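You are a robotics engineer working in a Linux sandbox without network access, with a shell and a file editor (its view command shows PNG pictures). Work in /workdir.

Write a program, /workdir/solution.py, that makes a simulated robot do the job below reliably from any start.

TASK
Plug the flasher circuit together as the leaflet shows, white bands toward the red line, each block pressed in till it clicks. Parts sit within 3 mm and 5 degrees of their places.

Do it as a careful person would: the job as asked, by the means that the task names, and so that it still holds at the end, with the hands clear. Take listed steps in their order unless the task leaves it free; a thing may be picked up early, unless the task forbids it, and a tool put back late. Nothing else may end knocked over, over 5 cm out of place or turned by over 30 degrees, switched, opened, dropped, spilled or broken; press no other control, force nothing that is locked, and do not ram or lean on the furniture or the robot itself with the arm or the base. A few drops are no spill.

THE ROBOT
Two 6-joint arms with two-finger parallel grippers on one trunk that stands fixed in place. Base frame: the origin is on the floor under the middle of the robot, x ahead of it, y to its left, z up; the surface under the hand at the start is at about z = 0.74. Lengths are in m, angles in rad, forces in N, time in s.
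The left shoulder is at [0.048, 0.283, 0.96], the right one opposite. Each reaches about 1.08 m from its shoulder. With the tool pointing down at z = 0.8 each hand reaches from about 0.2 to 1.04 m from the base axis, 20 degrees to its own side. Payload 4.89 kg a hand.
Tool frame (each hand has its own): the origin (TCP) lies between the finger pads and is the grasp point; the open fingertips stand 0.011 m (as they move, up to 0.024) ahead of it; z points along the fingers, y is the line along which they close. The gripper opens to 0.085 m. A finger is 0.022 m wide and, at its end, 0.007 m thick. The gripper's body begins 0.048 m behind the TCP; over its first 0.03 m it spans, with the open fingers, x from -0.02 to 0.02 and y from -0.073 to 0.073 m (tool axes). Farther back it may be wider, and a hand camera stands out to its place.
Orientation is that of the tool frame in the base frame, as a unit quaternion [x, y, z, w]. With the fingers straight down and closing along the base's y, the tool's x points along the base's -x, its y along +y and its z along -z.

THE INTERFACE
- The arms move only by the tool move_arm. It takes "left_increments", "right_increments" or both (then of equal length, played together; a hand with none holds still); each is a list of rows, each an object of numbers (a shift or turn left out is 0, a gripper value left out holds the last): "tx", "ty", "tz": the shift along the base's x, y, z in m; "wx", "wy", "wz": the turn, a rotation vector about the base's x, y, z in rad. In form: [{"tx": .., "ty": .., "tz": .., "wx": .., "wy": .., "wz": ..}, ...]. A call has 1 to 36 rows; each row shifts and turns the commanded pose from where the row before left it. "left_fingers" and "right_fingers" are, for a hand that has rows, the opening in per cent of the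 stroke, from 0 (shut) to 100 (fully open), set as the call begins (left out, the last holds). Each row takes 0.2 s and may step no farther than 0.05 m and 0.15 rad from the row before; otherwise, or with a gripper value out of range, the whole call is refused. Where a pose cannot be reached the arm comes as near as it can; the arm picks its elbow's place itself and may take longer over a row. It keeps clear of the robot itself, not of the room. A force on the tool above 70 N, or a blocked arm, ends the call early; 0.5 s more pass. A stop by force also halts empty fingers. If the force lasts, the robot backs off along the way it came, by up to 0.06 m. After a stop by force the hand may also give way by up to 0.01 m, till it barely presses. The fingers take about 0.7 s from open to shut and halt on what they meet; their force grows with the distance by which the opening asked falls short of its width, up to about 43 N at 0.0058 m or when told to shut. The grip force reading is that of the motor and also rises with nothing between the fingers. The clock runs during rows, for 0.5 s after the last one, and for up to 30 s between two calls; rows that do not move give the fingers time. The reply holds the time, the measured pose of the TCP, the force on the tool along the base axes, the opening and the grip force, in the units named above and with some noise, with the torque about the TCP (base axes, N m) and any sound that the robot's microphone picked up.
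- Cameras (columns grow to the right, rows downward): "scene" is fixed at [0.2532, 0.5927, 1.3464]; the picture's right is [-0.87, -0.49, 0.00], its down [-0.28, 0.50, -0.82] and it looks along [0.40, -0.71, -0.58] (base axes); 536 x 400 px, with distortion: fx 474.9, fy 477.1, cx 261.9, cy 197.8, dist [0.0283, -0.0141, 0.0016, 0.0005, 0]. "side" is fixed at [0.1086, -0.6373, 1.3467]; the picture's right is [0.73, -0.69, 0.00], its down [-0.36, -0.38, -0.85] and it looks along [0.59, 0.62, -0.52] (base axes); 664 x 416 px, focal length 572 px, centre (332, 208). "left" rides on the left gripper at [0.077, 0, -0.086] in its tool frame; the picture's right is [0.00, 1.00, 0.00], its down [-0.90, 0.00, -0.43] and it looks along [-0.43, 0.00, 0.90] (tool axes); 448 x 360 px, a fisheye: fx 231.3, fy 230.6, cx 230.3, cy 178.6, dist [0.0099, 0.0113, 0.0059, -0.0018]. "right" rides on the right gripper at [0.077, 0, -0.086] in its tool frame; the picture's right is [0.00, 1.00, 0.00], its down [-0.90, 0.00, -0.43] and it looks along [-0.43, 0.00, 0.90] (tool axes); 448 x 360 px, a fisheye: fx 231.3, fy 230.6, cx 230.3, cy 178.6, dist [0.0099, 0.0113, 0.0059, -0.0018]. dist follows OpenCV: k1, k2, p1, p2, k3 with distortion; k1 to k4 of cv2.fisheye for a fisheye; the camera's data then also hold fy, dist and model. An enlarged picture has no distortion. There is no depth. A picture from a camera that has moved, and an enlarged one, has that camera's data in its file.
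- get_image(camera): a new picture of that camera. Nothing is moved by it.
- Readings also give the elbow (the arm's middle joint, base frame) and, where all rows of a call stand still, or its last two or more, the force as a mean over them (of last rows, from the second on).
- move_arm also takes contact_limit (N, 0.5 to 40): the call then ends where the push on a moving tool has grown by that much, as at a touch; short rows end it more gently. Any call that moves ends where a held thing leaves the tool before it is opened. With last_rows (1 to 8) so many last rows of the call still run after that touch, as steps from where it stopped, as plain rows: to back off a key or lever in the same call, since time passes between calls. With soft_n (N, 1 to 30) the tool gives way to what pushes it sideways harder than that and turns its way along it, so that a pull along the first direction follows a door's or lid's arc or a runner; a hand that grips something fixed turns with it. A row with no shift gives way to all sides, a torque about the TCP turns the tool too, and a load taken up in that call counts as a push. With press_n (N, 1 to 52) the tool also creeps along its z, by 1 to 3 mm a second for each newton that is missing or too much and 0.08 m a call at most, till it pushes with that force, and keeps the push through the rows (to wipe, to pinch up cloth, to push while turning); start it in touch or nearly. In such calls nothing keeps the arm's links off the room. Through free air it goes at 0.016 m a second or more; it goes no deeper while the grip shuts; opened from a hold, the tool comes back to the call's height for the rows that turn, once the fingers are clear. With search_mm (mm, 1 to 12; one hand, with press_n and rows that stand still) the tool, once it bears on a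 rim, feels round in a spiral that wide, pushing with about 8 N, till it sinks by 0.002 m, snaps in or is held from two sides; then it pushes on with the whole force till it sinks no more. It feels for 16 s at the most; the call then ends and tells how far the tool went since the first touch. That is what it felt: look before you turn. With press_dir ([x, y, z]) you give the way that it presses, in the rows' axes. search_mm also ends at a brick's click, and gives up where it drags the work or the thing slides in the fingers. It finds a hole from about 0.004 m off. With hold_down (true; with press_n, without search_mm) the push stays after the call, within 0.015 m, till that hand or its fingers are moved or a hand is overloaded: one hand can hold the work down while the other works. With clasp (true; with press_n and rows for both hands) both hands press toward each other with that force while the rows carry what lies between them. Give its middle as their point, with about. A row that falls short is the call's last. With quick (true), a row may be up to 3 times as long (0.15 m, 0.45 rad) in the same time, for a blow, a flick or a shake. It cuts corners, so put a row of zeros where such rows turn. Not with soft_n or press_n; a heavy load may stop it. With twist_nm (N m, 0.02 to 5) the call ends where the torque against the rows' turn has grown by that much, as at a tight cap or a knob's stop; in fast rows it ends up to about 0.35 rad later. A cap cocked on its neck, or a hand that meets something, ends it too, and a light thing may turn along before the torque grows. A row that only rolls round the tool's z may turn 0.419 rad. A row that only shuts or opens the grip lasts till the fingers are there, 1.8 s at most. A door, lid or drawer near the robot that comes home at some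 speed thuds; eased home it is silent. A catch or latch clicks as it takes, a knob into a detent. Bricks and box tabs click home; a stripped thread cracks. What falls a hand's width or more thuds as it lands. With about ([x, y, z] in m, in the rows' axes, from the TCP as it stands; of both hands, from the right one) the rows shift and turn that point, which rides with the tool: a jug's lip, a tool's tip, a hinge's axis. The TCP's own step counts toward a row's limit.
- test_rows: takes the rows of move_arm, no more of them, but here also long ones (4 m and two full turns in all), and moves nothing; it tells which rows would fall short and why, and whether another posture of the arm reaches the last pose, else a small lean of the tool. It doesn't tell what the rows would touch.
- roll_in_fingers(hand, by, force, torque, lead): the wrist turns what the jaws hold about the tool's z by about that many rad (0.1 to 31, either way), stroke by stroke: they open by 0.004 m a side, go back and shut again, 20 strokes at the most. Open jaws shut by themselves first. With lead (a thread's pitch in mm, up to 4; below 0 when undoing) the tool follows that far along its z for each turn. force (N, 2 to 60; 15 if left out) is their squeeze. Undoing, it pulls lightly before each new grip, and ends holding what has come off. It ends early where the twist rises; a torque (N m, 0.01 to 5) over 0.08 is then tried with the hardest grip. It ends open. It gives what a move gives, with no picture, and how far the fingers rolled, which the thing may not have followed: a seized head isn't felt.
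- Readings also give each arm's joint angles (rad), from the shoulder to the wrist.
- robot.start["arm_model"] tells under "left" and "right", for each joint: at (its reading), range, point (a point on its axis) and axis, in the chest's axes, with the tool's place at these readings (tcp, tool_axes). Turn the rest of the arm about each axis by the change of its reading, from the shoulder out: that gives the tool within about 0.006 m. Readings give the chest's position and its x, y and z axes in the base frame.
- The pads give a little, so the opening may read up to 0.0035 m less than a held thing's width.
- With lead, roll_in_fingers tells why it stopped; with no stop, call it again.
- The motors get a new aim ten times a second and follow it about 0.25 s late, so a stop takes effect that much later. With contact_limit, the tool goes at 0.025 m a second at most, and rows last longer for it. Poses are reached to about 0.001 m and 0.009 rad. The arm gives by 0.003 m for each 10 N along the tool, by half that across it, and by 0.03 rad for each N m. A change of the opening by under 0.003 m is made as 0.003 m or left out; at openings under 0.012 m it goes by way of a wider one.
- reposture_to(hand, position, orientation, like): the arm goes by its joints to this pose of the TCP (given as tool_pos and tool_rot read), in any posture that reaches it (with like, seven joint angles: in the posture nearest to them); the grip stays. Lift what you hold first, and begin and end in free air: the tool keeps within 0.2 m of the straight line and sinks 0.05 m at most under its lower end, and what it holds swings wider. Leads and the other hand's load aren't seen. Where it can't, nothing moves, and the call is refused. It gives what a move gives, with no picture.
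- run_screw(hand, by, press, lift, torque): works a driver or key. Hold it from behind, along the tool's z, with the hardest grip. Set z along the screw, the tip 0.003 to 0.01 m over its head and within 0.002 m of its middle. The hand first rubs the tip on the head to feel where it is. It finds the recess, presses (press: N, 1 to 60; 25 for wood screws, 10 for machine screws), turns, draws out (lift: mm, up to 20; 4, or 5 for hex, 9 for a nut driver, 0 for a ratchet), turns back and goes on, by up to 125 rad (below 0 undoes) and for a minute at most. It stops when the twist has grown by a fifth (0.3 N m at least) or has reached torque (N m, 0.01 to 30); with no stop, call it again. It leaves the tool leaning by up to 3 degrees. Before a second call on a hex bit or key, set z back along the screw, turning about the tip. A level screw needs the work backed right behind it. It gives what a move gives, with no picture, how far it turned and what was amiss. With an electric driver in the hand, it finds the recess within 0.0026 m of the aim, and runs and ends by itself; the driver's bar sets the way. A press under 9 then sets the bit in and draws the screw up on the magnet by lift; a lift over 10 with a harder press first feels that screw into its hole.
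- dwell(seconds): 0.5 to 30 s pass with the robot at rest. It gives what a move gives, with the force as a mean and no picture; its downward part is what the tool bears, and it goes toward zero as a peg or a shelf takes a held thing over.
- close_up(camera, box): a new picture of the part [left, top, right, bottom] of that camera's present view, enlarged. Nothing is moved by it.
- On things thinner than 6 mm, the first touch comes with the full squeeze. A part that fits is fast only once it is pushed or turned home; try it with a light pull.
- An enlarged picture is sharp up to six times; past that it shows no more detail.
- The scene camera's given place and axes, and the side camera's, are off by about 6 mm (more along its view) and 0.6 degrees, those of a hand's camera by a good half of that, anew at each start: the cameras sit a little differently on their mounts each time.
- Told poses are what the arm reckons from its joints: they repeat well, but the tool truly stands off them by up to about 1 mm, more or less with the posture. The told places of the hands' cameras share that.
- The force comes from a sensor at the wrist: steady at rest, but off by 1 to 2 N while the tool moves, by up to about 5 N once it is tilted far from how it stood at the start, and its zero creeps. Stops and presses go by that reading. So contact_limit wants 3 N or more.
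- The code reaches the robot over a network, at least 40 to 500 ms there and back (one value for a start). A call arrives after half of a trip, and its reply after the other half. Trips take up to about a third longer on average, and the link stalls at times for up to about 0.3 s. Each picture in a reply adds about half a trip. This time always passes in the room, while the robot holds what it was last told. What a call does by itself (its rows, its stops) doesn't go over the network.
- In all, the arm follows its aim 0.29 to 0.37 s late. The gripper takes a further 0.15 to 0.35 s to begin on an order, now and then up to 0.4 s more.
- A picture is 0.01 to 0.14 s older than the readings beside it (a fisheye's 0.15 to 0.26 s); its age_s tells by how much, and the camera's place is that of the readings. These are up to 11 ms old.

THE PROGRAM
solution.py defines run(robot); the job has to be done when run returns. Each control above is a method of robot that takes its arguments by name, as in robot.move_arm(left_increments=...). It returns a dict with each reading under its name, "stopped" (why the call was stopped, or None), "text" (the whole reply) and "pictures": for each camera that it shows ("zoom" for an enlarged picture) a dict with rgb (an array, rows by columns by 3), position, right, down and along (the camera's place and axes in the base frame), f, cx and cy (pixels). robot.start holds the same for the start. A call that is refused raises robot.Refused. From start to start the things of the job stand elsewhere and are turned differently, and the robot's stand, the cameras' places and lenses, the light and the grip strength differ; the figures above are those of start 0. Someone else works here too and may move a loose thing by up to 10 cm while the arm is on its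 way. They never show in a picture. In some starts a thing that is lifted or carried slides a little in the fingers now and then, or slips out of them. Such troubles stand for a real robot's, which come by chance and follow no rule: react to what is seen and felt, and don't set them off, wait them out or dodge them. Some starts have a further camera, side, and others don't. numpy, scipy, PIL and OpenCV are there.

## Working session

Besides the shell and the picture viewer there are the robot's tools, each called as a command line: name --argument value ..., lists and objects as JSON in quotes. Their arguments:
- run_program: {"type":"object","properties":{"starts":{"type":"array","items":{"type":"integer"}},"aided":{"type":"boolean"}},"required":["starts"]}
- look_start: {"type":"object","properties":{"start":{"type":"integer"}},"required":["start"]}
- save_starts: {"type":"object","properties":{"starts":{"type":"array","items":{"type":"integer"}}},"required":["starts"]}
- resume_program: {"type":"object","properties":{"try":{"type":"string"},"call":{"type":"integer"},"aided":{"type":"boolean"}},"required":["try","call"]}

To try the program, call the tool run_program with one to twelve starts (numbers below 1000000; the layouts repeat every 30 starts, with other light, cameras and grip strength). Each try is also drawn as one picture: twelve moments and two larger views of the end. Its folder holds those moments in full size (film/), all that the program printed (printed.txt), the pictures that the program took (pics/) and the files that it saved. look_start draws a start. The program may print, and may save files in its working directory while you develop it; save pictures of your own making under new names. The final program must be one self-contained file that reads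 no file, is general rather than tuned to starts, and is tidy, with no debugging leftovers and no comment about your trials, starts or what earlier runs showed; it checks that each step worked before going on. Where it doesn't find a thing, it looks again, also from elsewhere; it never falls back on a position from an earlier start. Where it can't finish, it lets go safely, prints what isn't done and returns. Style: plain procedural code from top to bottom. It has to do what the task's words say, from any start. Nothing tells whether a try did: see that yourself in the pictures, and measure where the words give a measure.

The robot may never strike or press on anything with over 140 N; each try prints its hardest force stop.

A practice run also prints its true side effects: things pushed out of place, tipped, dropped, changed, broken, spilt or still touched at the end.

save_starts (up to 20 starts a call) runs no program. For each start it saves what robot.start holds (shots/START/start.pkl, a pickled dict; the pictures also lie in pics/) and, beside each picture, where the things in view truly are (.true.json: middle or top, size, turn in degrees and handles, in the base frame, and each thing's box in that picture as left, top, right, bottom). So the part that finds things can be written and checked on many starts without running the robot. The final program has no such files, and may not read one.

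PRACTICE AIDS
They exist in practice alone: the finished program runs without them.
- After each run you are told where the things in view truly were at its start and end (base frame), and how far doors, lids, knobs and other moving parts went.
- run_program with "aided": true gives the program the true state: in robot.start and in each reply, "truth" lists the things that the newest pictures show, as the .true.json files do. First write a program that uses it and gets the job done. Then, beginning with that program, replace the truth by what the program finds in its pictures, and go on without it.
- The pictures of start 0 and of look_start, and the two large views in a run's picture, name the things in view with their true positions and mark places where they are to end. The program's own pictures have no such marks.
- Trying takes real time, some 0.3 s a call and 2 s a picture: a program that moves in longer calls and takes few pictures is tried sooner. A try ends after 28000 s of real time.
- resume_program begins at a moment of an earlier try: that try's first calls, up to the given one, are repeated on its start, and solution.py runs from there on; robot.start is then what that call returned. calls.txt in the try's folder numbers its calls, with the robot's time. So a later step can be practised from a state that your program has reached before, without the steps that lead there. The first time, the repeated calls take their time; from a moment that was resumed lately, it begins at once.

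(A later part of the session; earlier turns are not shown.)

run_program --starts '[108,109,110,111,112,113,114,115,116,117,118,119]'

```text
start 108: the program ran to its end; ended at 1070 s after 563 calls; force stops 0; side effects: none; picture: runs/023_start108/film.png
truly, at the start (base frame, m): plug-in panel middle [0.692, -0.071, 0.759], turned 3.0 degrees; blue resistor block middle [0.779, 0.352, 0.749], turned -50.0 degrees; capacitor block middle [0.81, 0.158, 0.749], turned -44.0 degrees; lamp block middle [0.835, 0.256, 0.749], turned -151.0 degrees; transistor block middle [0.588, 0.34, 0.749], turned 84.0 degrees; yellow resistor block middle [0.553, 0.207, 0.749], turned -79.0 degrees; yellow resistor block middle [0.819, -0.374, 0.749], turned 152.0 degrees; transistor block middle [0.846, -0.301, 0.749], turned 163.0 degrees; lamp block middle [0.792, 0.071, 0.749], turned -70.0 degrees; capacitor block middle [0.587, -0.301, 0.749], turned 79.0 degrees; blue resistor block middle [0.596, -0.365, 0.749], turned -104.0 degrees; purple resistor block middle [0.662, -0.332, 0.765], turned -90.0 degrees; block holder middle [0.697, -0.28, 0.748], turned -90.0 degrees; purple resistor block middle [0.732, 0.2, 0.765], turned -90.0 degrees; block holder middle [0.697, 0.2, 0.748], turned -90.0 degrees
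truly, at the end (base frame, m): plug-in panel middle [0.691, -0.071, 0.759], turned 4.0 degrees; blue resistor block middle [0.658, -0.013, 0.773], turned 3.0 degrees; capacitor block middle [0.635, -0.095, 0.774], turned 3.0 degrees; lamp block middle [0.601, -0.063, 0.775], turned 3.0 degrees; transistor block middle [0.785, -0.123, 0.773], turned 4.0 degrees; yellow resistor block middle [0.598, -0.017, 0.773], turned 3.0 degrees; yellow resistor block middle [0.778, -0.006, 0.773], turned -176.0 degrees; transistor block middle [0.605, -0.135, 0.773], turned 3.0 degrees; lamp block middle [0.78, -0.052, 0.775], turned 3.0 degrees; capacitor block middle [0.751, -0.087, 0.774], turned -176.0 degrees; blue resistor block middle [0.718, -0.009, 0.773], turned -177.0 degrees; yellow test lead middle [0.605, 0.535, 0.743]; purple resistor block middle [0.662, -0.332, 0.765], turned -90.0 degrees; yellow banana plug middle [0.7, 0.509, 0.746], turned -90.0 degrees; yellow banana plug middle [0.7, 0.561, 0.746], turned -90.0 degrees; solder spool middle [0.707, -0.665, 0.755], turned -90.0 degrees
All blocks are plugged in.

start 109: the program ran to its end; ended at 1087 s after 580 calls; force stops 0; side effects: none; picture: runs/023_start109/film.png
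truly, at the start (base frame, m): plug-in panel middle [0.625, 0.071, 0.759], turned -93.0 degrees; blue resistor block middle [0.586, 0.424, 0.749], turned -167.0 degrees; capacitor block middle [0.798, 0.365, 0.749], turned 34.0 degrees; lamp block middle [0.707, 0.264, 0.749], turned -108.0 degrees; transistor block middle [0.458, 0.436, 0.749], turned 82.0 degrees; yellow resistor block middle [0.632, 0.248, 0.765], turned -90.0 degrees; yellow resistor block middle [0.696, -0.271, 0.749], turned 25.0 degrees; transistor block middle [0.669, -0.128, 0.749], turned -20.0 degrees; lamp block middle [0.611, -0.28, 0.749], turned 41.0 degrees; capacitor block middle [0.529, -0.281, 0.749], turned -106.0 degrees; blue resistor block middle [0.474, -0.114, 0.749], turned -37.0 degrees; purple resistor block middle [0.632, 0.3, 0.765], turned -90.0 degrees; block holder middle [0.597, 0.3, 0.748], turned -90.0 degrees; purple resistor block middle [0.518, -0.22, 0.765], turned -96.0 degrees; block holder middle [0.558, -0.172, 0.748], turned -96.0 degrees; yellow banana plug middle [0.6, 0.609, 0.746], turned -90.0 degrees
truly, at the end (base frame, m): plug-in panel middle [0.624, 0.07, 0.759], turned -93.0 degrees; blue resistor block middle [0.683, 0.037, 0.773], turned 87.0 degrees; capacitor block middle [0.601, 0.014, 0.774], turned 87.0 degrees; lamp block middle [0.633, -0.02, 0.775], turned -93.0 degrees; transistor block middle [0.562, -0.016, 0.773], turned -93.0 degrees; yellow resistor block middle [0.689, 0.157, 0.773], turned -93.0 degrees; yellow resistor block middle [0.679, -0.023, 0.773], turned -93.0 degrees; transistor block middle [0.571, 0.163, 0.773], turned -93.0 degrees; lamp block middle [0.643, 0.159, 0.775], turned -93.0 degrees; capacitor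 block middle [0.608, 0.129, 0.774], turned -93.0 degrees; blue resistor block middle [0.686, 0.097, 0.773], turned -93.0 degrees; solder spool middle [0.607, -0.565, 0.755], turned -90.0 degrees; stepper motor box middle [0.527, -0.655, 0.764], turned -86.0 degrees; yellow test lead middle [0.505, 0.635, 0.743]; yellow banana plug middle [0.6, 0.609, 0.746], turned -90.0 degrees; purple resistor block middle [0.632, 0.3, 0.765], turned -90.0 degrees
All blocks are plugged in.

start 110: the program ran to its end; ended at 1282 s after 570 calls; force stops 0; side effects: none; picture: runs/023_start110/film.png
truly, at the start (base frame, m): plug-in panel middle [0.678, -0.045, 0.759], turned -92.0 degrees; blue resistor block middle [0.523, 0.088, 0.749], turned 66.0 degrees; capacitor block middle [0.536, 0.212, 0.749], turned -67.0 degrees; lamp block middle [0.589, 0.344, 0.749], turned -75.0 degrees; transistor block middle [0.677, 0.329, 0.749], turned -144.0 degrees; yellow resistor block middle [0.789, 0.232, 0.749], turned 109.0 degrees; yellow resistor block middle [0.516, 0.014, 0.749], turned 64.0 degrees; transistor block middle [0.86, -0.293, 0.749], turned -114.0 degrees; lamp block middle [0.538, -0.326, 0.749], turned 133.0 degrees; capacitor block middle [0.708, -0.387, 0.749], turned 133.0 degrees; blue resistor block middle [0.532, -0.256, 0.749], turned -163.0 degrees; purple resistor block middle [0.682, 0.2, 0.765], turned -90.0 degrees; block holder middle [0.647, 0.2, 0.748], turned -90.0 degrees; purple resistor block middle [0.612, -0.332, 0.765], turned -90.0 degrees; block holder middle [0.647, -0.28, 0.748], turned -90.0 degrees; leaflet middle [0.921, -0.023, 0.873], turned -91.0 degrees
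truly, at the end (base frame, m): plug-in panel middle [0.677, -0.045, 0.759], turned -92.0 degrees; blue resistor block middle [0.736, -0.077, 0.773], turned 88.0 degrees; capacitor block middle [0.655, -0.103, 0.774], turned 89.0 degrees; lamp block middle [0.688, -0.136, 0.775], turned -91.0 degrees; transistor block middle [0.616, -0.133, 0.773], turned -92.0 degrees; yellow resistor block middle [0.734, -0.137, 0.773], turned 88.0 degrees; yellow resistor block middle [0.74, 0.042, 0.773], turned 89.0 degrees; transistor block middle [0.622, 0.046, 0.773], turned -92.0 degrees; lamp block middle [0.694, 0.044, 0.775], turned -91.0 degrees; capacitor block middle [0.659, 0.013, 0.774], turned -92.0 degrees; blue resistor block middle [0.738, -0.017, 0.773], turned -91.0 degrees; yellow test lead middle [0.554, 0.535, 0.743]; yellow banana plug middle [0.65, 0.509, 0.746], turned -90.0 degrees; purple resistor block middle [0.612, -0.332, 0.765], turned -90.0 degrees; yellow banana plug middle [0.65, 0.561, 0.746], turned -90.0 degrees; solder spool middle [0.657, -0.665, 0.755], turned -90.0 degrees
All blocks are plugged in.

start 111: the program ran to its end; ended at 1163 s after 550 calls; force stops 0; side effects: none; picture: runs/023_start111/film.png
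truly, at the start (base frame, m): plug-in panel middle [0.775, 0.053, 0.759], turned -90.0 degrees; blue resistor block middle [0.622, 0.172, 0.749], turned 78.0 degrees; capacitor block middle [0.613, 0.316, 0.749], turned 25.0 degrees; lamp block middle [0.628, 0.246, 0.749], turned -71.0 degrees; transistor block middle [0.874, 0.248, 0.749], turned -98.0 degrees; yellow resistor block middle [0.62, 0.367, 0.749], turned -148.0 degrees; yellow resistor block middle [0.611, -0.13, 0.749], turned 179.0 degrees; transistor block middle [0.931, -0.272, 0.749], turned -101.0 degrees; lamp block middle [0.879, -0.197, 0.749], turned 153.0 degrees; capacitor block middle [0.632, -0.231, 0.749], turned 153.0 degrees; blue resistor block middle [0.765, -0.297, 0.749], turned -23.0 degrees; purple resistor block middle [0.712, -0.232, 0.765], turned -90.0 degrees; block holder middle [0.747, 0.3, 0.748], turned -90.0 degrees; purple resistor block middle [0.782, 0.3, 0.765], turned -90.0 degrees; block holder middle [0.747, -0.18, 0.748], turned -90.0 degrees; yellow test lead middle [0.655, 0.635, 0.743]
truly, at the end (base frame, m): plug-in panel middle [0.774, 0.053, 0.759], turned -90.0 degrees; blue resistor block middle [0.834, 0.023, 0.773], turned 90.0 degrees; capacitor block middle [0.754, -0.005, 0.774], turned 90.0 degrees; lamp block middle [0.788, -0.037, 0.775], turned -90.0 degrees; transistor block middle [0.716, -0.037, 0.773], turned -90.0 degrees; yellow resistor block middle [0.834, -0.037, 0.773], turned 90.0 degrees; yellow resistor block middle [0.834, 0.143, 0.773], turned -90.0 degrees; transistor block middle [0.716, 0.143, 0.773], turned -90.0 degrees; lamp block middle [0.788, 0.143, 0.775], turned -90.0 degrees; capacitor block middle [0.754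, 0.111, 0.774], turned 90.0 degrees; blue resistor block middle [0.834, 0.083, 0.773], turned -90.0 degrees; yellow test lead middle [0.655, 0.635, 0.743]; stepper motor box middle [0.677, -0.655, 0.764], turned -86.0 degrees; solder spool middle [0.757, -0.565, 0.755], turned -90.0 degrees; yellow banana plug middle [0.75, 0.609, 0.746], turned -90.0 degrees; block holder middle [0.747, 0.3, 0.748], turned -90.0 degrees
All blocks are plugged in.

start 112: the program ran to its end; ended at 1028 s after 550 calls; force stops 0; side effects: none; picture: runs/023_start112/film.png
truly, at the start (base frame, m): plug-in panel middle [0.675, -0.032, 0.759], turned -90.0 degrees; blue resistor block middle [0.761, 0.147, 0.749], turned -172.0 degrees; capacitor block middle [0.507, 0.213, 0.749], turned 57.0 degrees; lamp block middle [0.836, 0.264, 0.749], turned 95.0 degrees; transistor block middle [0.633, 0.355, 0.749], turned 64.0 degrees; yellow resistor block middle [0.497, -0.083, 0.749], turned 159.0 degrees; yellow resistor block middle [0.514, -0.178, 0.749], turned -141.0 degrees; transistor block middle [0.805, -0.277, 0.749], turned 176.0 degrees; lamp block middle [0.809, -0.348, 0.749], turned -101.0 degrees; capacitor block middle [0.52, -0.256, 0.749], turned 86.0 degrees; blue resistor block middle [0.783, -0.225, 0.76], turned 94.0 degrees; purple resistor block middle [0.682, 0.2, 0.765], turned -90.0 degrees; block holder middle [0.647, 0.2, 0.748], turned -90.0 degrees; purple resistor block middle [0.612, -0.332, 0.765], turned -90.0 degrees; block holder middle [0.647, -0.28, 0.748], turned -90.0 degrees; leaflet middle [0.917, -0.028, 0.873], turned -89.0 degrees
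truly, at the end (base frame, m): plug-in panel middle [0.673, -0.032, 0.759], turned -90.0 degrees; blue resistor block middle [0.733, -0.002, 0.773], turned 90.0 degrees; capacitor block middle [0.653, -0.09, 0.774], turned -90.0 degrees; lamp block middle [0.688, -0.122, 0.775], turned -90.0 degrees; transistor block middle [0.616, -0.122, 0.773], turned -90.0 degrees; yellow resistor block middle [0.734, -0.122, 0.773], turned -90.0 degrees; yellow resistor block middle [0.733, 0.058, 0.773], turned -90.0 degrees; transistor block middle [0.615, 0.058, 0.773], turned -90.0 degrees; lamp block middle [0.687, 0.058, 0.775], turned -90.0 degrees; capacitor block middle [0.653, 0.026, 0.774], turned 90.0 degrees; blue resistor block middle [0.733, -0.062, 0.773], turned 90.0 degrees; yellow test lead middle [0.555, 0.535, 0.743]; purple resistor block middle [0.612, -0.332, 0.765], turned -90.0 degrees; yellow banana plug middle [0.65, 0.509, 0.746], turned -90.0 degrees; yellow banana plug middle [0.65, 0.561, 0.746], turned -90.0 degrees; solder spool middle [0.657, -0.665, 0.755], turned -90.0 degrees
All blocks are plugged in.

start 113: the program ran to its end; ended at 1135 s after 602 calls; force stops 0; side effects: none; picture: runs/023_start113/film.png
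truly, at the start (base frame, m): plug-in panel middle [0.673, -0.047, 0.759], turned -89.0 degrees; blue resistor block middle [0.501, 0.112, 0.749], turned -119.0 degrees; capacitor block middle [0.733, 0.317, 0.749], turned 106.0 degrees; lamp block middle [0.748, 0.125, 0.749], turned -98.0 degrees; transistor block middle [0.505, 0.267, 0.749], turned 100.0 degrees; yellow resistor block middle [0.795, 0.229, 0.749], turned -100.0 degrees; yellow resistor block middle [0.526, -0.297, 0.749], turned -79.0 degrees; transistor block middle [0.513, -0.223, 0.749], turned 61.0 degrees; lamp block middle [0.834, -0.342, 0.749], turned 168.0 degrees; capacitor block middle [0.766, -0.226, 0.749], turned -8.0 degrees; blue resistor block middle [0.555, -0.216, 0.749], turned 176.0 degrees; purple resistor block middle [0.612, -0.332, 0.765], turned -90.0 degrees; block holder middle [0.647, -0.28, 0.748], turned -90.0 degrees; purple resistor block middle [0.682, 0.2, 0.765], turned -90.0 degrees; block holder middle [0.647, 0.2, 0.748], turned -90.0 degrees; leaflet middle [0.905, -0.073, 0.873], turned -90.0 degrees
truly, at the end (base frame, m): plug-in panel middle [0.67, -0.048, 0.759], turned -88.0 degrees; blue resistor block middle [0.731, -0.076, 0.773], turned 92.0 degrees; capacitor block middle [0.652, -0.106, 0.774], turned -88.0 degrees; lamp block middle [0.687, -0.137, 0.775], turned -89.0 degrees; transistor block middle [0.615, -0.139, 0.773], turned -88.0 degrees; yellow resistor block middle [0.733, -0.136, 0.773], turned 92.0 degrees; yellow resistor block middle [0.728, 0.044, 0.773], turned -89.0 degrees; transistor block middle [0.61, 0.041, 0.773], turned -88.0 degrees; lamp block middle [0.682, 0.043, 0.775], turned -89.0 degrees; capacitor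 block middle [0.648, 0.01, 0.774], turned 92.0 degrees; blue resistor block middle [0.729, -0.016, 0.773], turned -89.0 degrees; yellow test lead middle [0.554, 0.535, 0.743]; yellow banana plug middle [0.65, 0.509, 0.746], turned -90.0 degrees; purple resistor block middle [0.612, -0.332, 0.765], turned -90.0 degrees; yellow banana plug middle [0.65, 0.561, 0.746], turned -90.0 degrees; solder spool middle [0.657, -0.665, 0.755], turned -90.0 degrees
All blocks are plugged in.

start 114: the program ran to its end; ended at 1134 s after 561 calls; force stops 0; side effects: none; picture: runs/023_start114/film.png
truly, at the start (base frame, m): plug-in panel middle [0.621, -0.083, 0.759], turned -90.0 degrees; blue resistor block middle [0.477, 0.006, 0.749], turned 71.0 degrees; capacitor block middle [0.477, 0.123, 0.749], turned -124.0 degrees; lamp block middle [0.703, 0.14, 0.749], turned 8.0 degrees; transistor block middle [0.714, 0.214, 0.749], turned 97.0 degrees; yellow resistor block middle [0.592, 0.293, 0.749], turned 107.0 degrees; yellow resistor block middle [0.51, -0.41, 0.749], turned 152.0 degrees; transistor block middle [0.459, -0.231, 0.749], turned -176.0 degrees; lamp block middle [0.457, -0.103, 0.749], turned 6.0 degrees; capacitor block middle [0.75, -0.417, 0.749], turned -105.0 degrees; blue resistor block middle [0.461, -0.301, 0.749], turned -58.0 degrees; purple resistor block middle [0.562, -0.382, 0.765], turned -90.0 degrees; purple resistor block middle [0.632, 0.15, 0.765], turned -90.0 degrees; block holder middle [0.597, 0.15, 0.748], turned -90.0 degrees; block holder middle [0.597, -0.33, 0.748], turned -90.0 degrees; solder spool middle [0.607, -0.715, 0.755], turned -90.0 degrees
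truly, at the end (base frame, m): plug-in panel middle [0.621, -0.084, 0.759], turned -90.0 degrees; blue resistor block middle [0.681, -0.114, 0.773], turned 89.0 degrees; capacitor block middle [0.601, -0.142, 0.774], turned -90.0 degrees; lamp block middle [0.635, -0.174, 0.775], turned -91.0 degrees; transistor block middle [0.563, -0.174, 0.773], turned -90.0 degrees; yellow resistor block middle [0.681, -0.174, 0.773], turned 89.0 degrees; yellow resistor block middle [0.681, 0.006, 0.773], turned -89.0 degrees; transistor block middle [0.563, 0.006, 0.773], turned -90.0 degrees; lamp block middle [0.635, 0.006, 0.775], turned -90.0 degrees; capacitor block middle [0.601, -0.026, 0.774], turned -90.0 degrees; blue resistor block middle [0.681, -0.054, 0.773], turned -90.0 degrees; yellow test lead middle [0.504, 0.485, 0.743]; purple resistor block middle [0.562, -0.382, 0.765], turned -90.0 degrees; block holder middle [0.597, -0.33, 0.748], turned -90.0 degrees; solder spool middle [0.607, -0.715, 0.755], turned -90.0 degrees; stepper motor box middle [0.527, -0.805, 0.764], turned -86.0 degrees
All blocks are plugged in.

start 115: the program ran to its end; ended at 1225 s after 565 calls; force stops 0; side effects: none; picture: runs/023_start115/film.png
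truly, at the start (base frame, m): plug-in panel middle [0.667, 0.06, 0.759], turned -90.0 degrees; blue resistor block middle [0.542, 0.29, 0.749], turned -88.0 degrees; capacitor block middle [0.576, 0.471, 0.749], turned -153.0 degrees; lamp block middle [0.517, 0.227, 0.749], turned -5.0 degrees; transistor block middle [0.698, 0.434, 0.749], turned 174.0 degrees; yellow resistor block middle [0.507, 0.17, 0.749], turned 12.0 degrees; yellow resistor block middle [0.718, -0.289, 0.749], turned -89.0 degrees; transistor block middle [0.763, -0.137, 0.749], turned 141.0 degrees; lamp block middle [0.492, -0.191, 0.749], turned 15.0 degrees; capacitor block middle [0.514, 0.095, 0.749], turned -67.0 degrees; blue resistor block middle [0.557, -0.205, 0.749], turned -174.0 degrees; purple resistor block middle [0.612, -0.232, 0.765], turned -90.0 degrees; purple resistor block middle [0.682, 0.3, 0.765], turned -90.0 degrees; block holder middle [0.647, -0.18, 0.748], turned -90.0 degrees; block holder middle [0.647, 0.3, 0.748], turned -90.0 degrees; yellow banana plug middle [0.65, 0.609, 0.746], turned -90.0 degrees
truly, at the end (base frame, m): plug-in panel middle [0.666, 0.06, 0.759], turned -90.0 degrees; blue resistor block middle [0.726, 0.03, 0.773], turned 90.0 degrees; capacitor block middle [0.646, 0.118, 0.774], turned 90.0 degrees; lamp block middle [0.68, -0.03, 0.775], turned -90.0 degrees; transistor block middle [0.608, -0.031, 0.773], turned -90.0 degrees; yellow resistor block middle [0.726, -0.03, 0.773], turned 90.0 degrees; yellow resistor block middle [0.725, 0.15, 0.773], turned -90.0 degrees; transistor block middle [0.607, 0.149, 0.773], turned -89.0 degrees; lamp block middle [0.679, 0.15, 0.775], turned -90.0 degrees; capacitor block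 middle [0.646, 0.002, 0.774], turned 90.0 degrees; blue resistor block middle [0.726, 0.09, 0.773], turned -89.0 degrees; solder spool middle [0.657, -0.565, 0.755], turned -90.0 degrees; stepper motor box middle [0.577, -0.655, 0.764], turned -86.0 degrees; yellow test lead middle [0.554, 0.635, 0.743]; yellow banana plug middle [0.65, 0.609, 0.746], turned -90.0 degrees; block holder middle [0.647, 0.3, 0.748], turned -90.0 degrees
All blocks are plugged in.

start 116: the program ran to its end; ended at 1144 s after 585 calls; force stops 0; side effects: none; picture: runs/023_start116/film.png
truly, at the start (base frame, m): plug-in panel middle [0.627, 0.02, 0.759], turned -90.0 degrees; blue resistor block middle [0.715, 0.209, 0.749], turned -146.0 degrees; capacitor block middle [0.454, 0.0, 0.749], turned -6.0 degrees; lamp block middle [0.566, 0.382, 0.749], turned -39.0 degrees; transistor block middle [0.721, 0.378, 0.749], turned 173.0 degrees; yellow resistor block middle [0.481, 0.227, 0.749], turned 177.0 degrees; yellow resistor block middle [0.448, 0.107, 0.749], turned -31.0 degrees; transistor block middle [0.715, -0.163, 0.749], turned 26.0 degrees; lamp block middle [0.456, -0.319, 0.749], turned -151.0 degrees; capacitor block middle [0.811, -0.32, 0.749], turned -34.0 degrees; blue resistor block middle [0.753, -0.234, 0.749], turned 37.0 degrees; purple resistor block middle [0.562, -0.282, 0.765], turned -90.0 degrees; block holder middle [0.597, -0.23, 0.748], turned -90.0 degrees; purple resistor block middle [0.632, 0.25, 0.765], turned -90.0 degrees; block holder middle [0.597, 0.25, 0.748], turned -90.0 degrees; yellow banana plug middle [0.6, 0.559, 0.746], turned -90.0 degrees
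truly, at the end (base frame, m): plug-in panel middle [0.626, 0.02, 0.759], turned -91.0 degrees; blue resistor block middle [0.686, -0.011, 0.773], turned 90.0 degrees; capacitor block middle [0.606, -0.038, 0.774], turned -91.0 degrees; lamp block middle [0.639, -0.07, 0.775], turned -90.0 degrees; transistor block middle [0.567, -0.07, 0.773], turned -90.0 degrees; yellow resistor block middle [0.687, 0.109, 0.773], turned 90.0 degrees; yellow resistor block middle [0.685, -0.071, 0.773], turned 90.0 degrees; transistor block middle [0.569, 0.11, 0.773], turned -91.0 degrees; lamp block middle [0.641, 0.11, 0.775], turned -91.0 degrees; capacitor block middle [0.607, 0.078, 0.774], turned -91.0 degrees; blue resistor block middle [0.687, 0.049, 0.773], turned -91.0 degrees; yellow test lead middle [0.505, 0.585, 0.743]; solder spool middle [0.607, -0.615, 0.755], turned -90.0 degrees; purple resistor block middle [0.562, -0.282, 0.765], turned -90.0 degrees; stepper motor box middle [0.527, -0.705, 0.764], turned -86.0 degrees; purple resistor block middle [0.632, 0.25, 0.765], turned -90.0 degrees
All blocks are plugged in.

start 117: the program ran to its end; ended at 1195 s after 613 calls; force stops 0; side effects: none; picture: runs/023_start117/film.png
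truly, at the start (base frame, m): plug-in panel middle [0.619, 0.023, 0.759], turned -90.0 degrees; blue resistor block middle [0.478, 0.139, 0.749], turned 1.0 degrees; capacitor block middle [0.45, 0.085, 0.749], turned 70.0 degrees; lamp block middle [0.478, -0.102, 0.749], turned 55.0 degrees; transistor block middle [0.702, 0.237, 0.749], turned -79.0 degrees; yellow resistor block middle [0.466, 0.195, 0.749], turned 19.0 degrees; yellow resistor block middle [0.453, -0.041, 0.749], turned 52.0 degrees; transistor block middle [0.456, -0.185, 0.749], turned -11.0 degrees; lamp block middle [0.695, -0.197, 0.749], turned -64.0 degrees; capacitor block middle [0.698, -0.282, 0.749], turned -146.0 degrees; blue resistor block middle [0.455, -0.252, 0.749], turned -60.0 degrees; purple resistor block middle [0.562, -0.282, 0.765], turned -90.0 degrees; purple resistor block middle [0.632, 0.25, 0.765], turned -90.0 degrees; block holder middle [0.597, -0.23, 0.748], turned -90.0 degrees; block holder middle [0.597, 0.25, 0.748], turned -90.0 degrees; leaflet middle [0.853, 0.077, 0.873], turned -88.0 degrees
truly, at the end (base frame, m): plug-in panel middle [0.618, 0.022, 0.759], turned -89.0 degrees; blue resistor block middle [0.679, -0.007, 0.773], turned 91.0 degrees; capacitor block middle [0.599, -0.036, 0.774], turned -89.0 degrees; lamp block middle [0.631, 0.113, 0.775], turned -90.0 degrees; transistor block middle [0.561, -0.068, 0.773], turned -89.0 degrees; yellow resistor block middle [0.679, -0.067, 0.773], turned 91.0 degrees; yellow resistor block middle [0.677, 0.113, 0.773], turned 91.0 degrees; transistor block middle [0.559, 0.112, 0.773], turned -89.0 degrees; lamp block middle [0.633, -0.067, 0.775], turned -89.0 degrees; capacitor block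 middle [0.598, 0.08, 0.774], turned -89.0 degrees; blue resistor block middle [0.678, 0.053, 0.773], turned 91.0 degrees; yellow test lead middle [0.505, 0.585, 0.743]; yellow banana plug middle [0.6, 0.559, 0.746], turned -90.0 degrees; solder spool middle [0.607, -0.615, 0.755], turned -90.0 degrees; yellow banana plug middle [0.6, 0.611, 0.746], turned -90.0 degrees; purple resistor block middle [0.562, -0.282, 0.765], turned -90.0 degrees
A blue block left the fingers before it was home; looking for it again.
A blue block left the fingers before it was home; looking for it again.
All blocks are plugged in.

start 118: the program ran to its end; ended at 1244 s after 580 calls; force stops 0; side effects: none; picture: runs/023_start118/film.png
truly, at the start (base frame, m): plug-in panel middle [0.563, 0.062, 0.759], turned -180.0 degrees; blue resistor block middle [0.615, 0.428, 0.749], turned 33.0 degrees; capacitor block middle [0.701, 0.214, 0.749], turned 147.0 degrees; lamp block middle [0.562, 0.248, 0.768], turned -90.0 degrees; transistor block middle [0.481, 0.275, 0.749], turned -30.0 degrees; yellow resistor block middle [0.765, 0.412, 0.749], turned 48.0 degrees; yellow resistor block middle [0.469, -0.131, 0.749], turned 8.0 degrees; transistor block middle [0.691, -0.142, 0.749], turned 66.0 degrees; lamp block middle [0.694, -0.086, 0.749], turned -21.0 degrees; capacitor block middle [0.725, -0.221, 0.749], turned -13.0 degrees; blue resistor block middle [0.465, -0.206, 0.749], turned 104.0 degrees; purple resistor block middle [0.562, -0.232, 0.765], turned -90.0 degrees; purple resistor block middle [0.632, 0.3, 0.765], turned -90.0 degrees; block holder middle [0.597, -0.18, 0.748], turned -90.0 degrees; block holder middle [0.597, 0.3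, 0.748], turned -90.0 degrees; leaflet middle [0.859, 0.084, 0.873], turned -85.0 degrees
truly, at the end (base frame, m): plug-in panel middle [0.562, 0.062, 0.759], turned -179.0 degrees; blue resistor block middle [0.533, 0.001, 0.773], turned 1.0 degrees; capacitor block middle [0.504, 0.081, 0.774], turned 1.0 degrees; lamp block middle [0.653, 0.049, 0.775], turned -179.0 degrees; transistor block middle [0.471, 0.118, 0.773], turned -180.0 degrees; yellow resistor block middle [0.473, 0.0, 0.773], turned 0.0 degrees; yellow resistor block middle [0.653, 0.003, 0.773], turned -179.0 degrees; transistor block middle [0.651, 0.121, 0.773], turned -179.0 degrees; lamp block middle [0.473, 0.046, 0.775], turned -179.0 degrees; capacitor block middle [0.62, 0.083, 0.774], turned -179.0 degrees; blue resistor block middle [0.593, 0.002, 0.773], turned -179.0 degrees; solder spool middle [0.607, -0.565, 0.755], turned -90.0 degrees; stepper motor box middle [0.527, -0.655, 0.764], turned -86.0 degrees; yellow test lead middle [0.505, 0.635, 0.743]; yellow banana plug middle [0.6, 0.609, 0.746], turned -90.0 degrees; purple resistor block middle [0.632, 0.3, 0.765], turned -90.0 degrees
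All blocks are plugged in.

start 119: the program ran to its end; ended at 1287 s after 592 calls; force stops 0; side effects: none; picture: runs/023_start119/film.png
truly, at the start (base frame, m): plug-in panel middle [0.546, -0.009, 0.759], turned -179.0 degrees; blue resistor block middle [0.715, 0.186, 0.749], turned -128.0 degrees; capacitor block middle [0.738, 0.342, 0.749], turned 160.0 degrees; lamp block middle [0.611, 0.357, 0.749], turned 179.0 degrees; transistor block middle [0.489, 0.227, 0.749], turned -121.0 degrees; yellow resistor block middle [0.46, 0.15, 0.749], turned 69.0 degrees; yellow resistor block middle [0.48, -0.189, 0.749], turned 97.0 degrees; transistor block middle [0.72, -0.183, 0.749], turned -52.0 degrees; lamp block middle [0.487, -0.29, 0.749], turned -148.0 degrees; capacitor block middle [0.454, -0.311, 0.749], turned -30.0 degrees; blue resistor block middle [0.736, -0.334, 0.749], turned 18.0 degrees; purple resistor block middle [0.562, -0.332, 0.765], turned -90.0 degrees; block holder middle [0.597, -0.28, 0.748], turned -90.0 degrees; purple resistor block middle [0.632, 0.2, 0.765], turned -90.0 degrees; block holder middle [0.597, 0.2, 0.748], turned -90.0 degrees; solder spool middle [0.607, -0.665, 0.755], turned -90.0 degrees
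truly, at the end (base frame, m): plug-in panel middle [0.546, -0.01, 0.759], turned -179.0 degrees; blue resistor block middle [0.517, -0.07, 0.773], turned -179.0 degrees; capacitor block middle [0.488, 0.009, 0.774], turned 1.0 degrees; lamp block middle [0.456, -0.025, 0.775], turned -179.0 degrees; transistor block middle [0.455, 0.047, 0.773], turned -179.0 degrees; yellow resistor block middle [0.457, -0.071, 0.773], turned 1.0 degrees; yellow resistor block middle [0.637, -0.069, 0.773], turned 1.0 degrees; transistor block middle [0.635, 0.049, 0.773], turned -179.0 degrees; lamp block middle [0.636, -0.023, 0.775], turned -179.0 degrees; capacitor block middle [0.604, 0.011, 0.774], turned -179.0 degrees; blue resistor block middle [0.577, -0.07, 0.773], turned 1.0 degrees; yellow test lead middle [0.505, 0.535, 0.743]; yellow banana plug middle [0.6, 0.509, 0.746], turned -90.0 degrees; purple resistor block middle [0.562, -0.332, 0.765], turned -90.0 degrees; yellow banana plug middle [0.6, 0.561, 0.746], turned -90.0 degrees; solder spool middle [0.607, -0.665, 0.755], turned -90.0 degrees
A blue block left the fingers before it was home; looking for it again.
All blocks are plugged in.
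```

```bash
cd /workdir; ls runs/023_start117 runs/023_start117/film | head -30; cat runs/023_start117/printed.txt | cut -c1-200; grep -rl "truly" runs/023_start117 | head; cmp solution.py runs/023_start117/solution.py && echo same
```

```text
runs/023_start117:
calls.txt
film
film.png
pics
printed.txt
solution.py

runs/023_start117/film:
00_0s.png
01_41s.png
02_86s.png
03_126s.png
04_183s.png
05_261s.png
06_365s.png
07_541s.png
08_750s.png
09_878s.png
10_1025s.png
11_1195s.png
A blue block left the fingers before it was home; looking for it again.
A blue block left the fingers before it was home; looking for it again.
All blocks are plugged in.
runs/023_start117/solution.py
same
```

View /workdir/runs/023_start119/film.png

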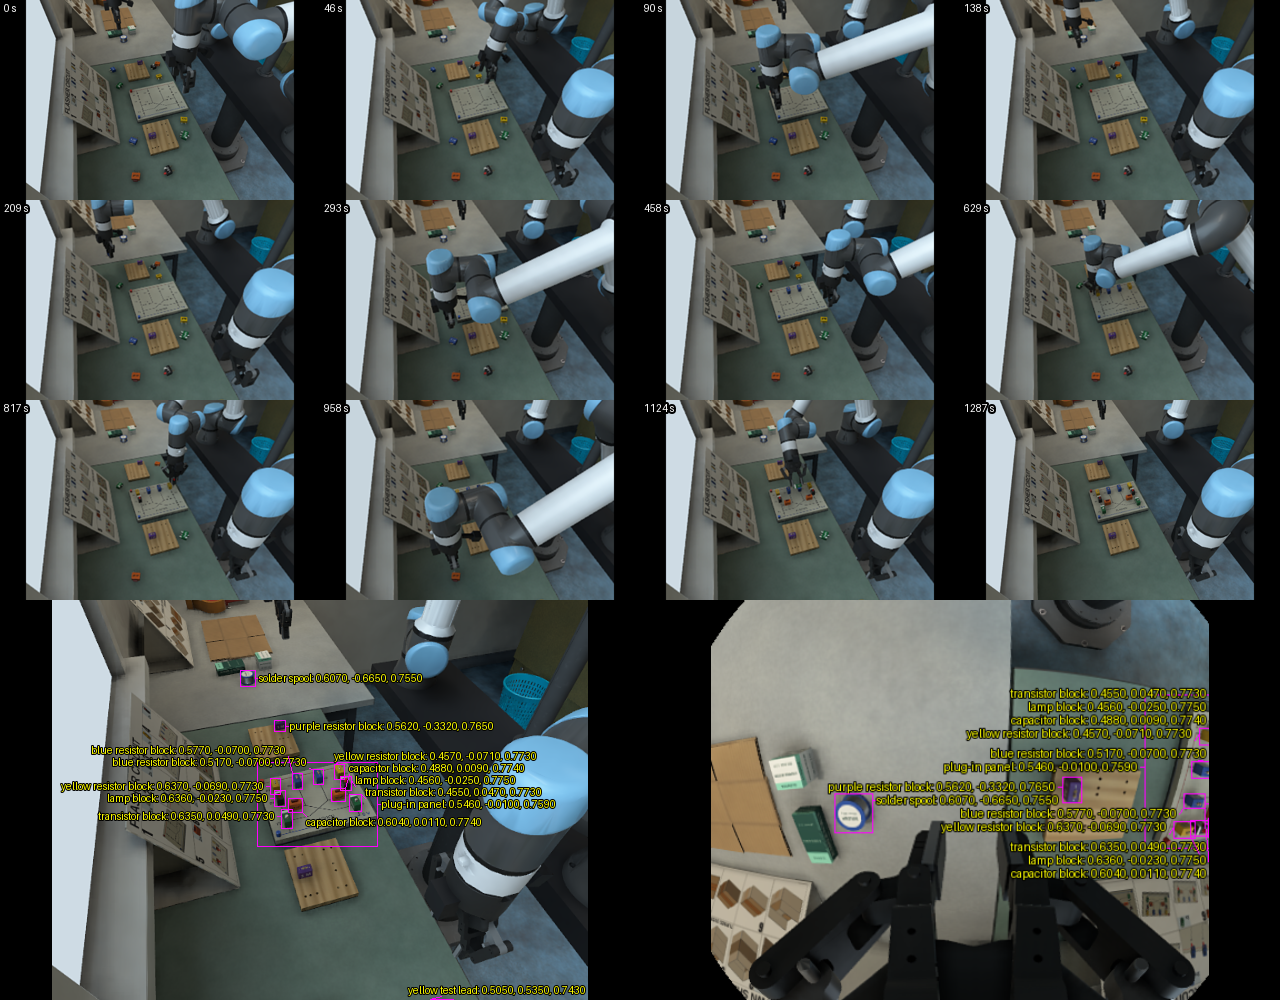

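```bash
cd /workdir && cat > dev/verify.py <<'E'
import sys,numpy as np
S={'b':[(-30,60),(30,60)],'y':[(-90,60),(90,60)],'l':[(-90,14),(90,14)],'c':[(-57.5,-20),(57.5,-20)],'t':[(-90,-58),(90,-58)]}
Z={'b':773,'y':773,'l':775,'c':774,'t':773}
for line in sys.stdin:
    name,panel,*bl=line.strip().split(';'); px,py,pa=map(float,panel.split()); a=np.radians(pa); used=set(); w=[0,0,0]
    for b in bl:
        k,*v=b.split(); x,y,z,t=map(float,v); d=np.array([x-px,y-py]); l=np.array([[np.cos(a),np.sin(a)],[-np.sin(a),np.cos(a)]])@d
        e,i=min((np.linalg.norm(l-s),i) for i,s in enumerate(S[k])); used.add((k,i)); m=360 if k in 'lt' else 180
        w=np.maximum(w,[e,abs(z-Z[k]),abs((t-pa+m/2)%m-m/2)])
    print(name,len(used),'sockets; worst %.1f mm, z %.0f mm, %.0f deg'%tuple(w))
E
python dev/verify.py <<'E'
108;691 -71 4;b 658 -13 773 3;c 635 -95 774 3;l 601 -63 775 3;t 785 -123 773 4;y 598 -17 773 3;y 778 -6 773 -176;t 605 -135 773 3;l 780 -52 775 3;c 751 -87 774 -176;b 718 -9 773 -177
109;624 70 -93;b 683 37 773 87;c 601 14 774 87;l 633 -20 775 -93;t 562 -16 773 -93;y 689 157 773 -93;y 679 -23 773 -93;t 571 163 773 -93;l 643 159 775 -93;c 608 129 774 -93;b 686 97 773 -93
110;677 -45 -92;b 736 -77 773 88;c 655 -103 774 89;l 688 -136 775 -91;t 616 -133 773 -92;y 734 -137 773 88;y 740 42 773 89;t 622 46 773 -92;l 694 44 775 -91;c 659 13 774 -92;b 738 -17 773 -91
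111;774 53 -90;b 834 23 773 90;c 754 -5 774 90;l 788 -37 775 -90;t 716 -37 773 -90;y 834 -37 773 90;y 834 143 773 -90;t 716 143 773 -90;l 788 143 775 -90;c 754 111 774 90;b 834 83 773 -90
112;673 -32 -90;b 733 -2 773 90;c 653 -90 774 -90;l 688 -122 775 -90;t 616 -122 773 -90;y 734 -122 773 -90;y 733 58 773 -90;t 615 58 773 -90;l 687 58 775 -90;c 653 26 774 90;b 733 -62 773 90
113;670 -48 -88;b 731 -76 773 92;c 652 -106 774 -88;l 687 -137 775 -89;t 615 -139 773 -88;y 733 -136 773 92;y 728 44 773 -89;t 610 41 773 -88;l 682 43 775 -89;c 648 10 774 92;b 729 -16 773 -89
114;621 -84 -90;b 681 -114 773 89;c 601 -142 774 -90;l 635 -174 775 -91;t 563 -174 773 -90;y 681 -174 773 89;y 681 6 773 -89;t 563 6 773 -90;l 635 6 775 -90;c 601 -26 774 -90;b 681 -54 773 -90
115;666 60 -90;b 726 30 773 90;c 646 118 774 90;l 680 -30 775 -90;t 608 -31 773 -90;y 726 -30 773 90;y 725 150 773 -90;t 607 149 773 -89;l 679 150 775 -90;c 646 2 774 90;b 726 90 773 -89
116;626 20 -91;b 686 -11 773 90;c 606 -38 774 -91;l 639 -70 775 -90;t 567 -70 773 -90;y 687 109 773 90;y 685 -71 773 90;t 569 110 773 -91;l 641 110 775 -91;c 607 78 774 -91;b 687 49 773 -91
117;618 22 -89;b 679 -7 773 91;c 599 -36 774 -89;l 631 113 775 -90;t 561 -68 773 -89;y 679 -67 773 91;y 677 113 773 91;t 559 112 773 -89;l 633 -67 775 -89;c 598 80 774 -89;b 678 53 773 91
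118;562 62 -179;b 533 1 773 1;c 504 81 774 1;l 653 49 775 -179;t 471 118 773 -180;y 473 0 773 0;y 653 3 773 -179;t 651 121 773 -179;l 473 46 775 -179;c 620 83 774 -179;b 593 2 773 -179
119;546 -10 -179;b 517 -70 773 -179;c 488 9 774 1;l 456 -25 775 -179;t 455 47 773 -179;y 457 -71 773 1;y 637 -69 773 1;t 635 49 773 -179;l 636 -23 775 -179;c 604 11 774 -179;b 577 -70 773 1
E
```

```text
108 10 sockets; worst 1.8 mm, z 0 mm, 1 deg
109 10 sockets; worst 1.1 mm, z 0 mm, 0 deg
110 10 sockets; worst 1.2 mm, z 0 mm, 1 deg
111 10 sockets; worst 0.5 mm, z 0 mm, 0 deg
112 10 sockets; worst 1.0 mm, z 0 mm, 0 deg
113 10 sockets; worst 1.5 mm, z 0 mm, 1 deg
114 10 sockets; worst 0.5 mm, z 0 mm, 1 deg
115 10 sockets; worst 1.4 mm, z 0 mm, 1 deg
116 10 sockets; worst 1.3 mm, z 0 mm, 1 deg
117 10 sockets; worst 1.3 mm, z 0 mm, 1 deg
118 10 sockets; worst 1.0 mm, z 0 mm, 1 deg
119 10 sockets; worst 0.9 mm, z 0 mm, 0 deg
```

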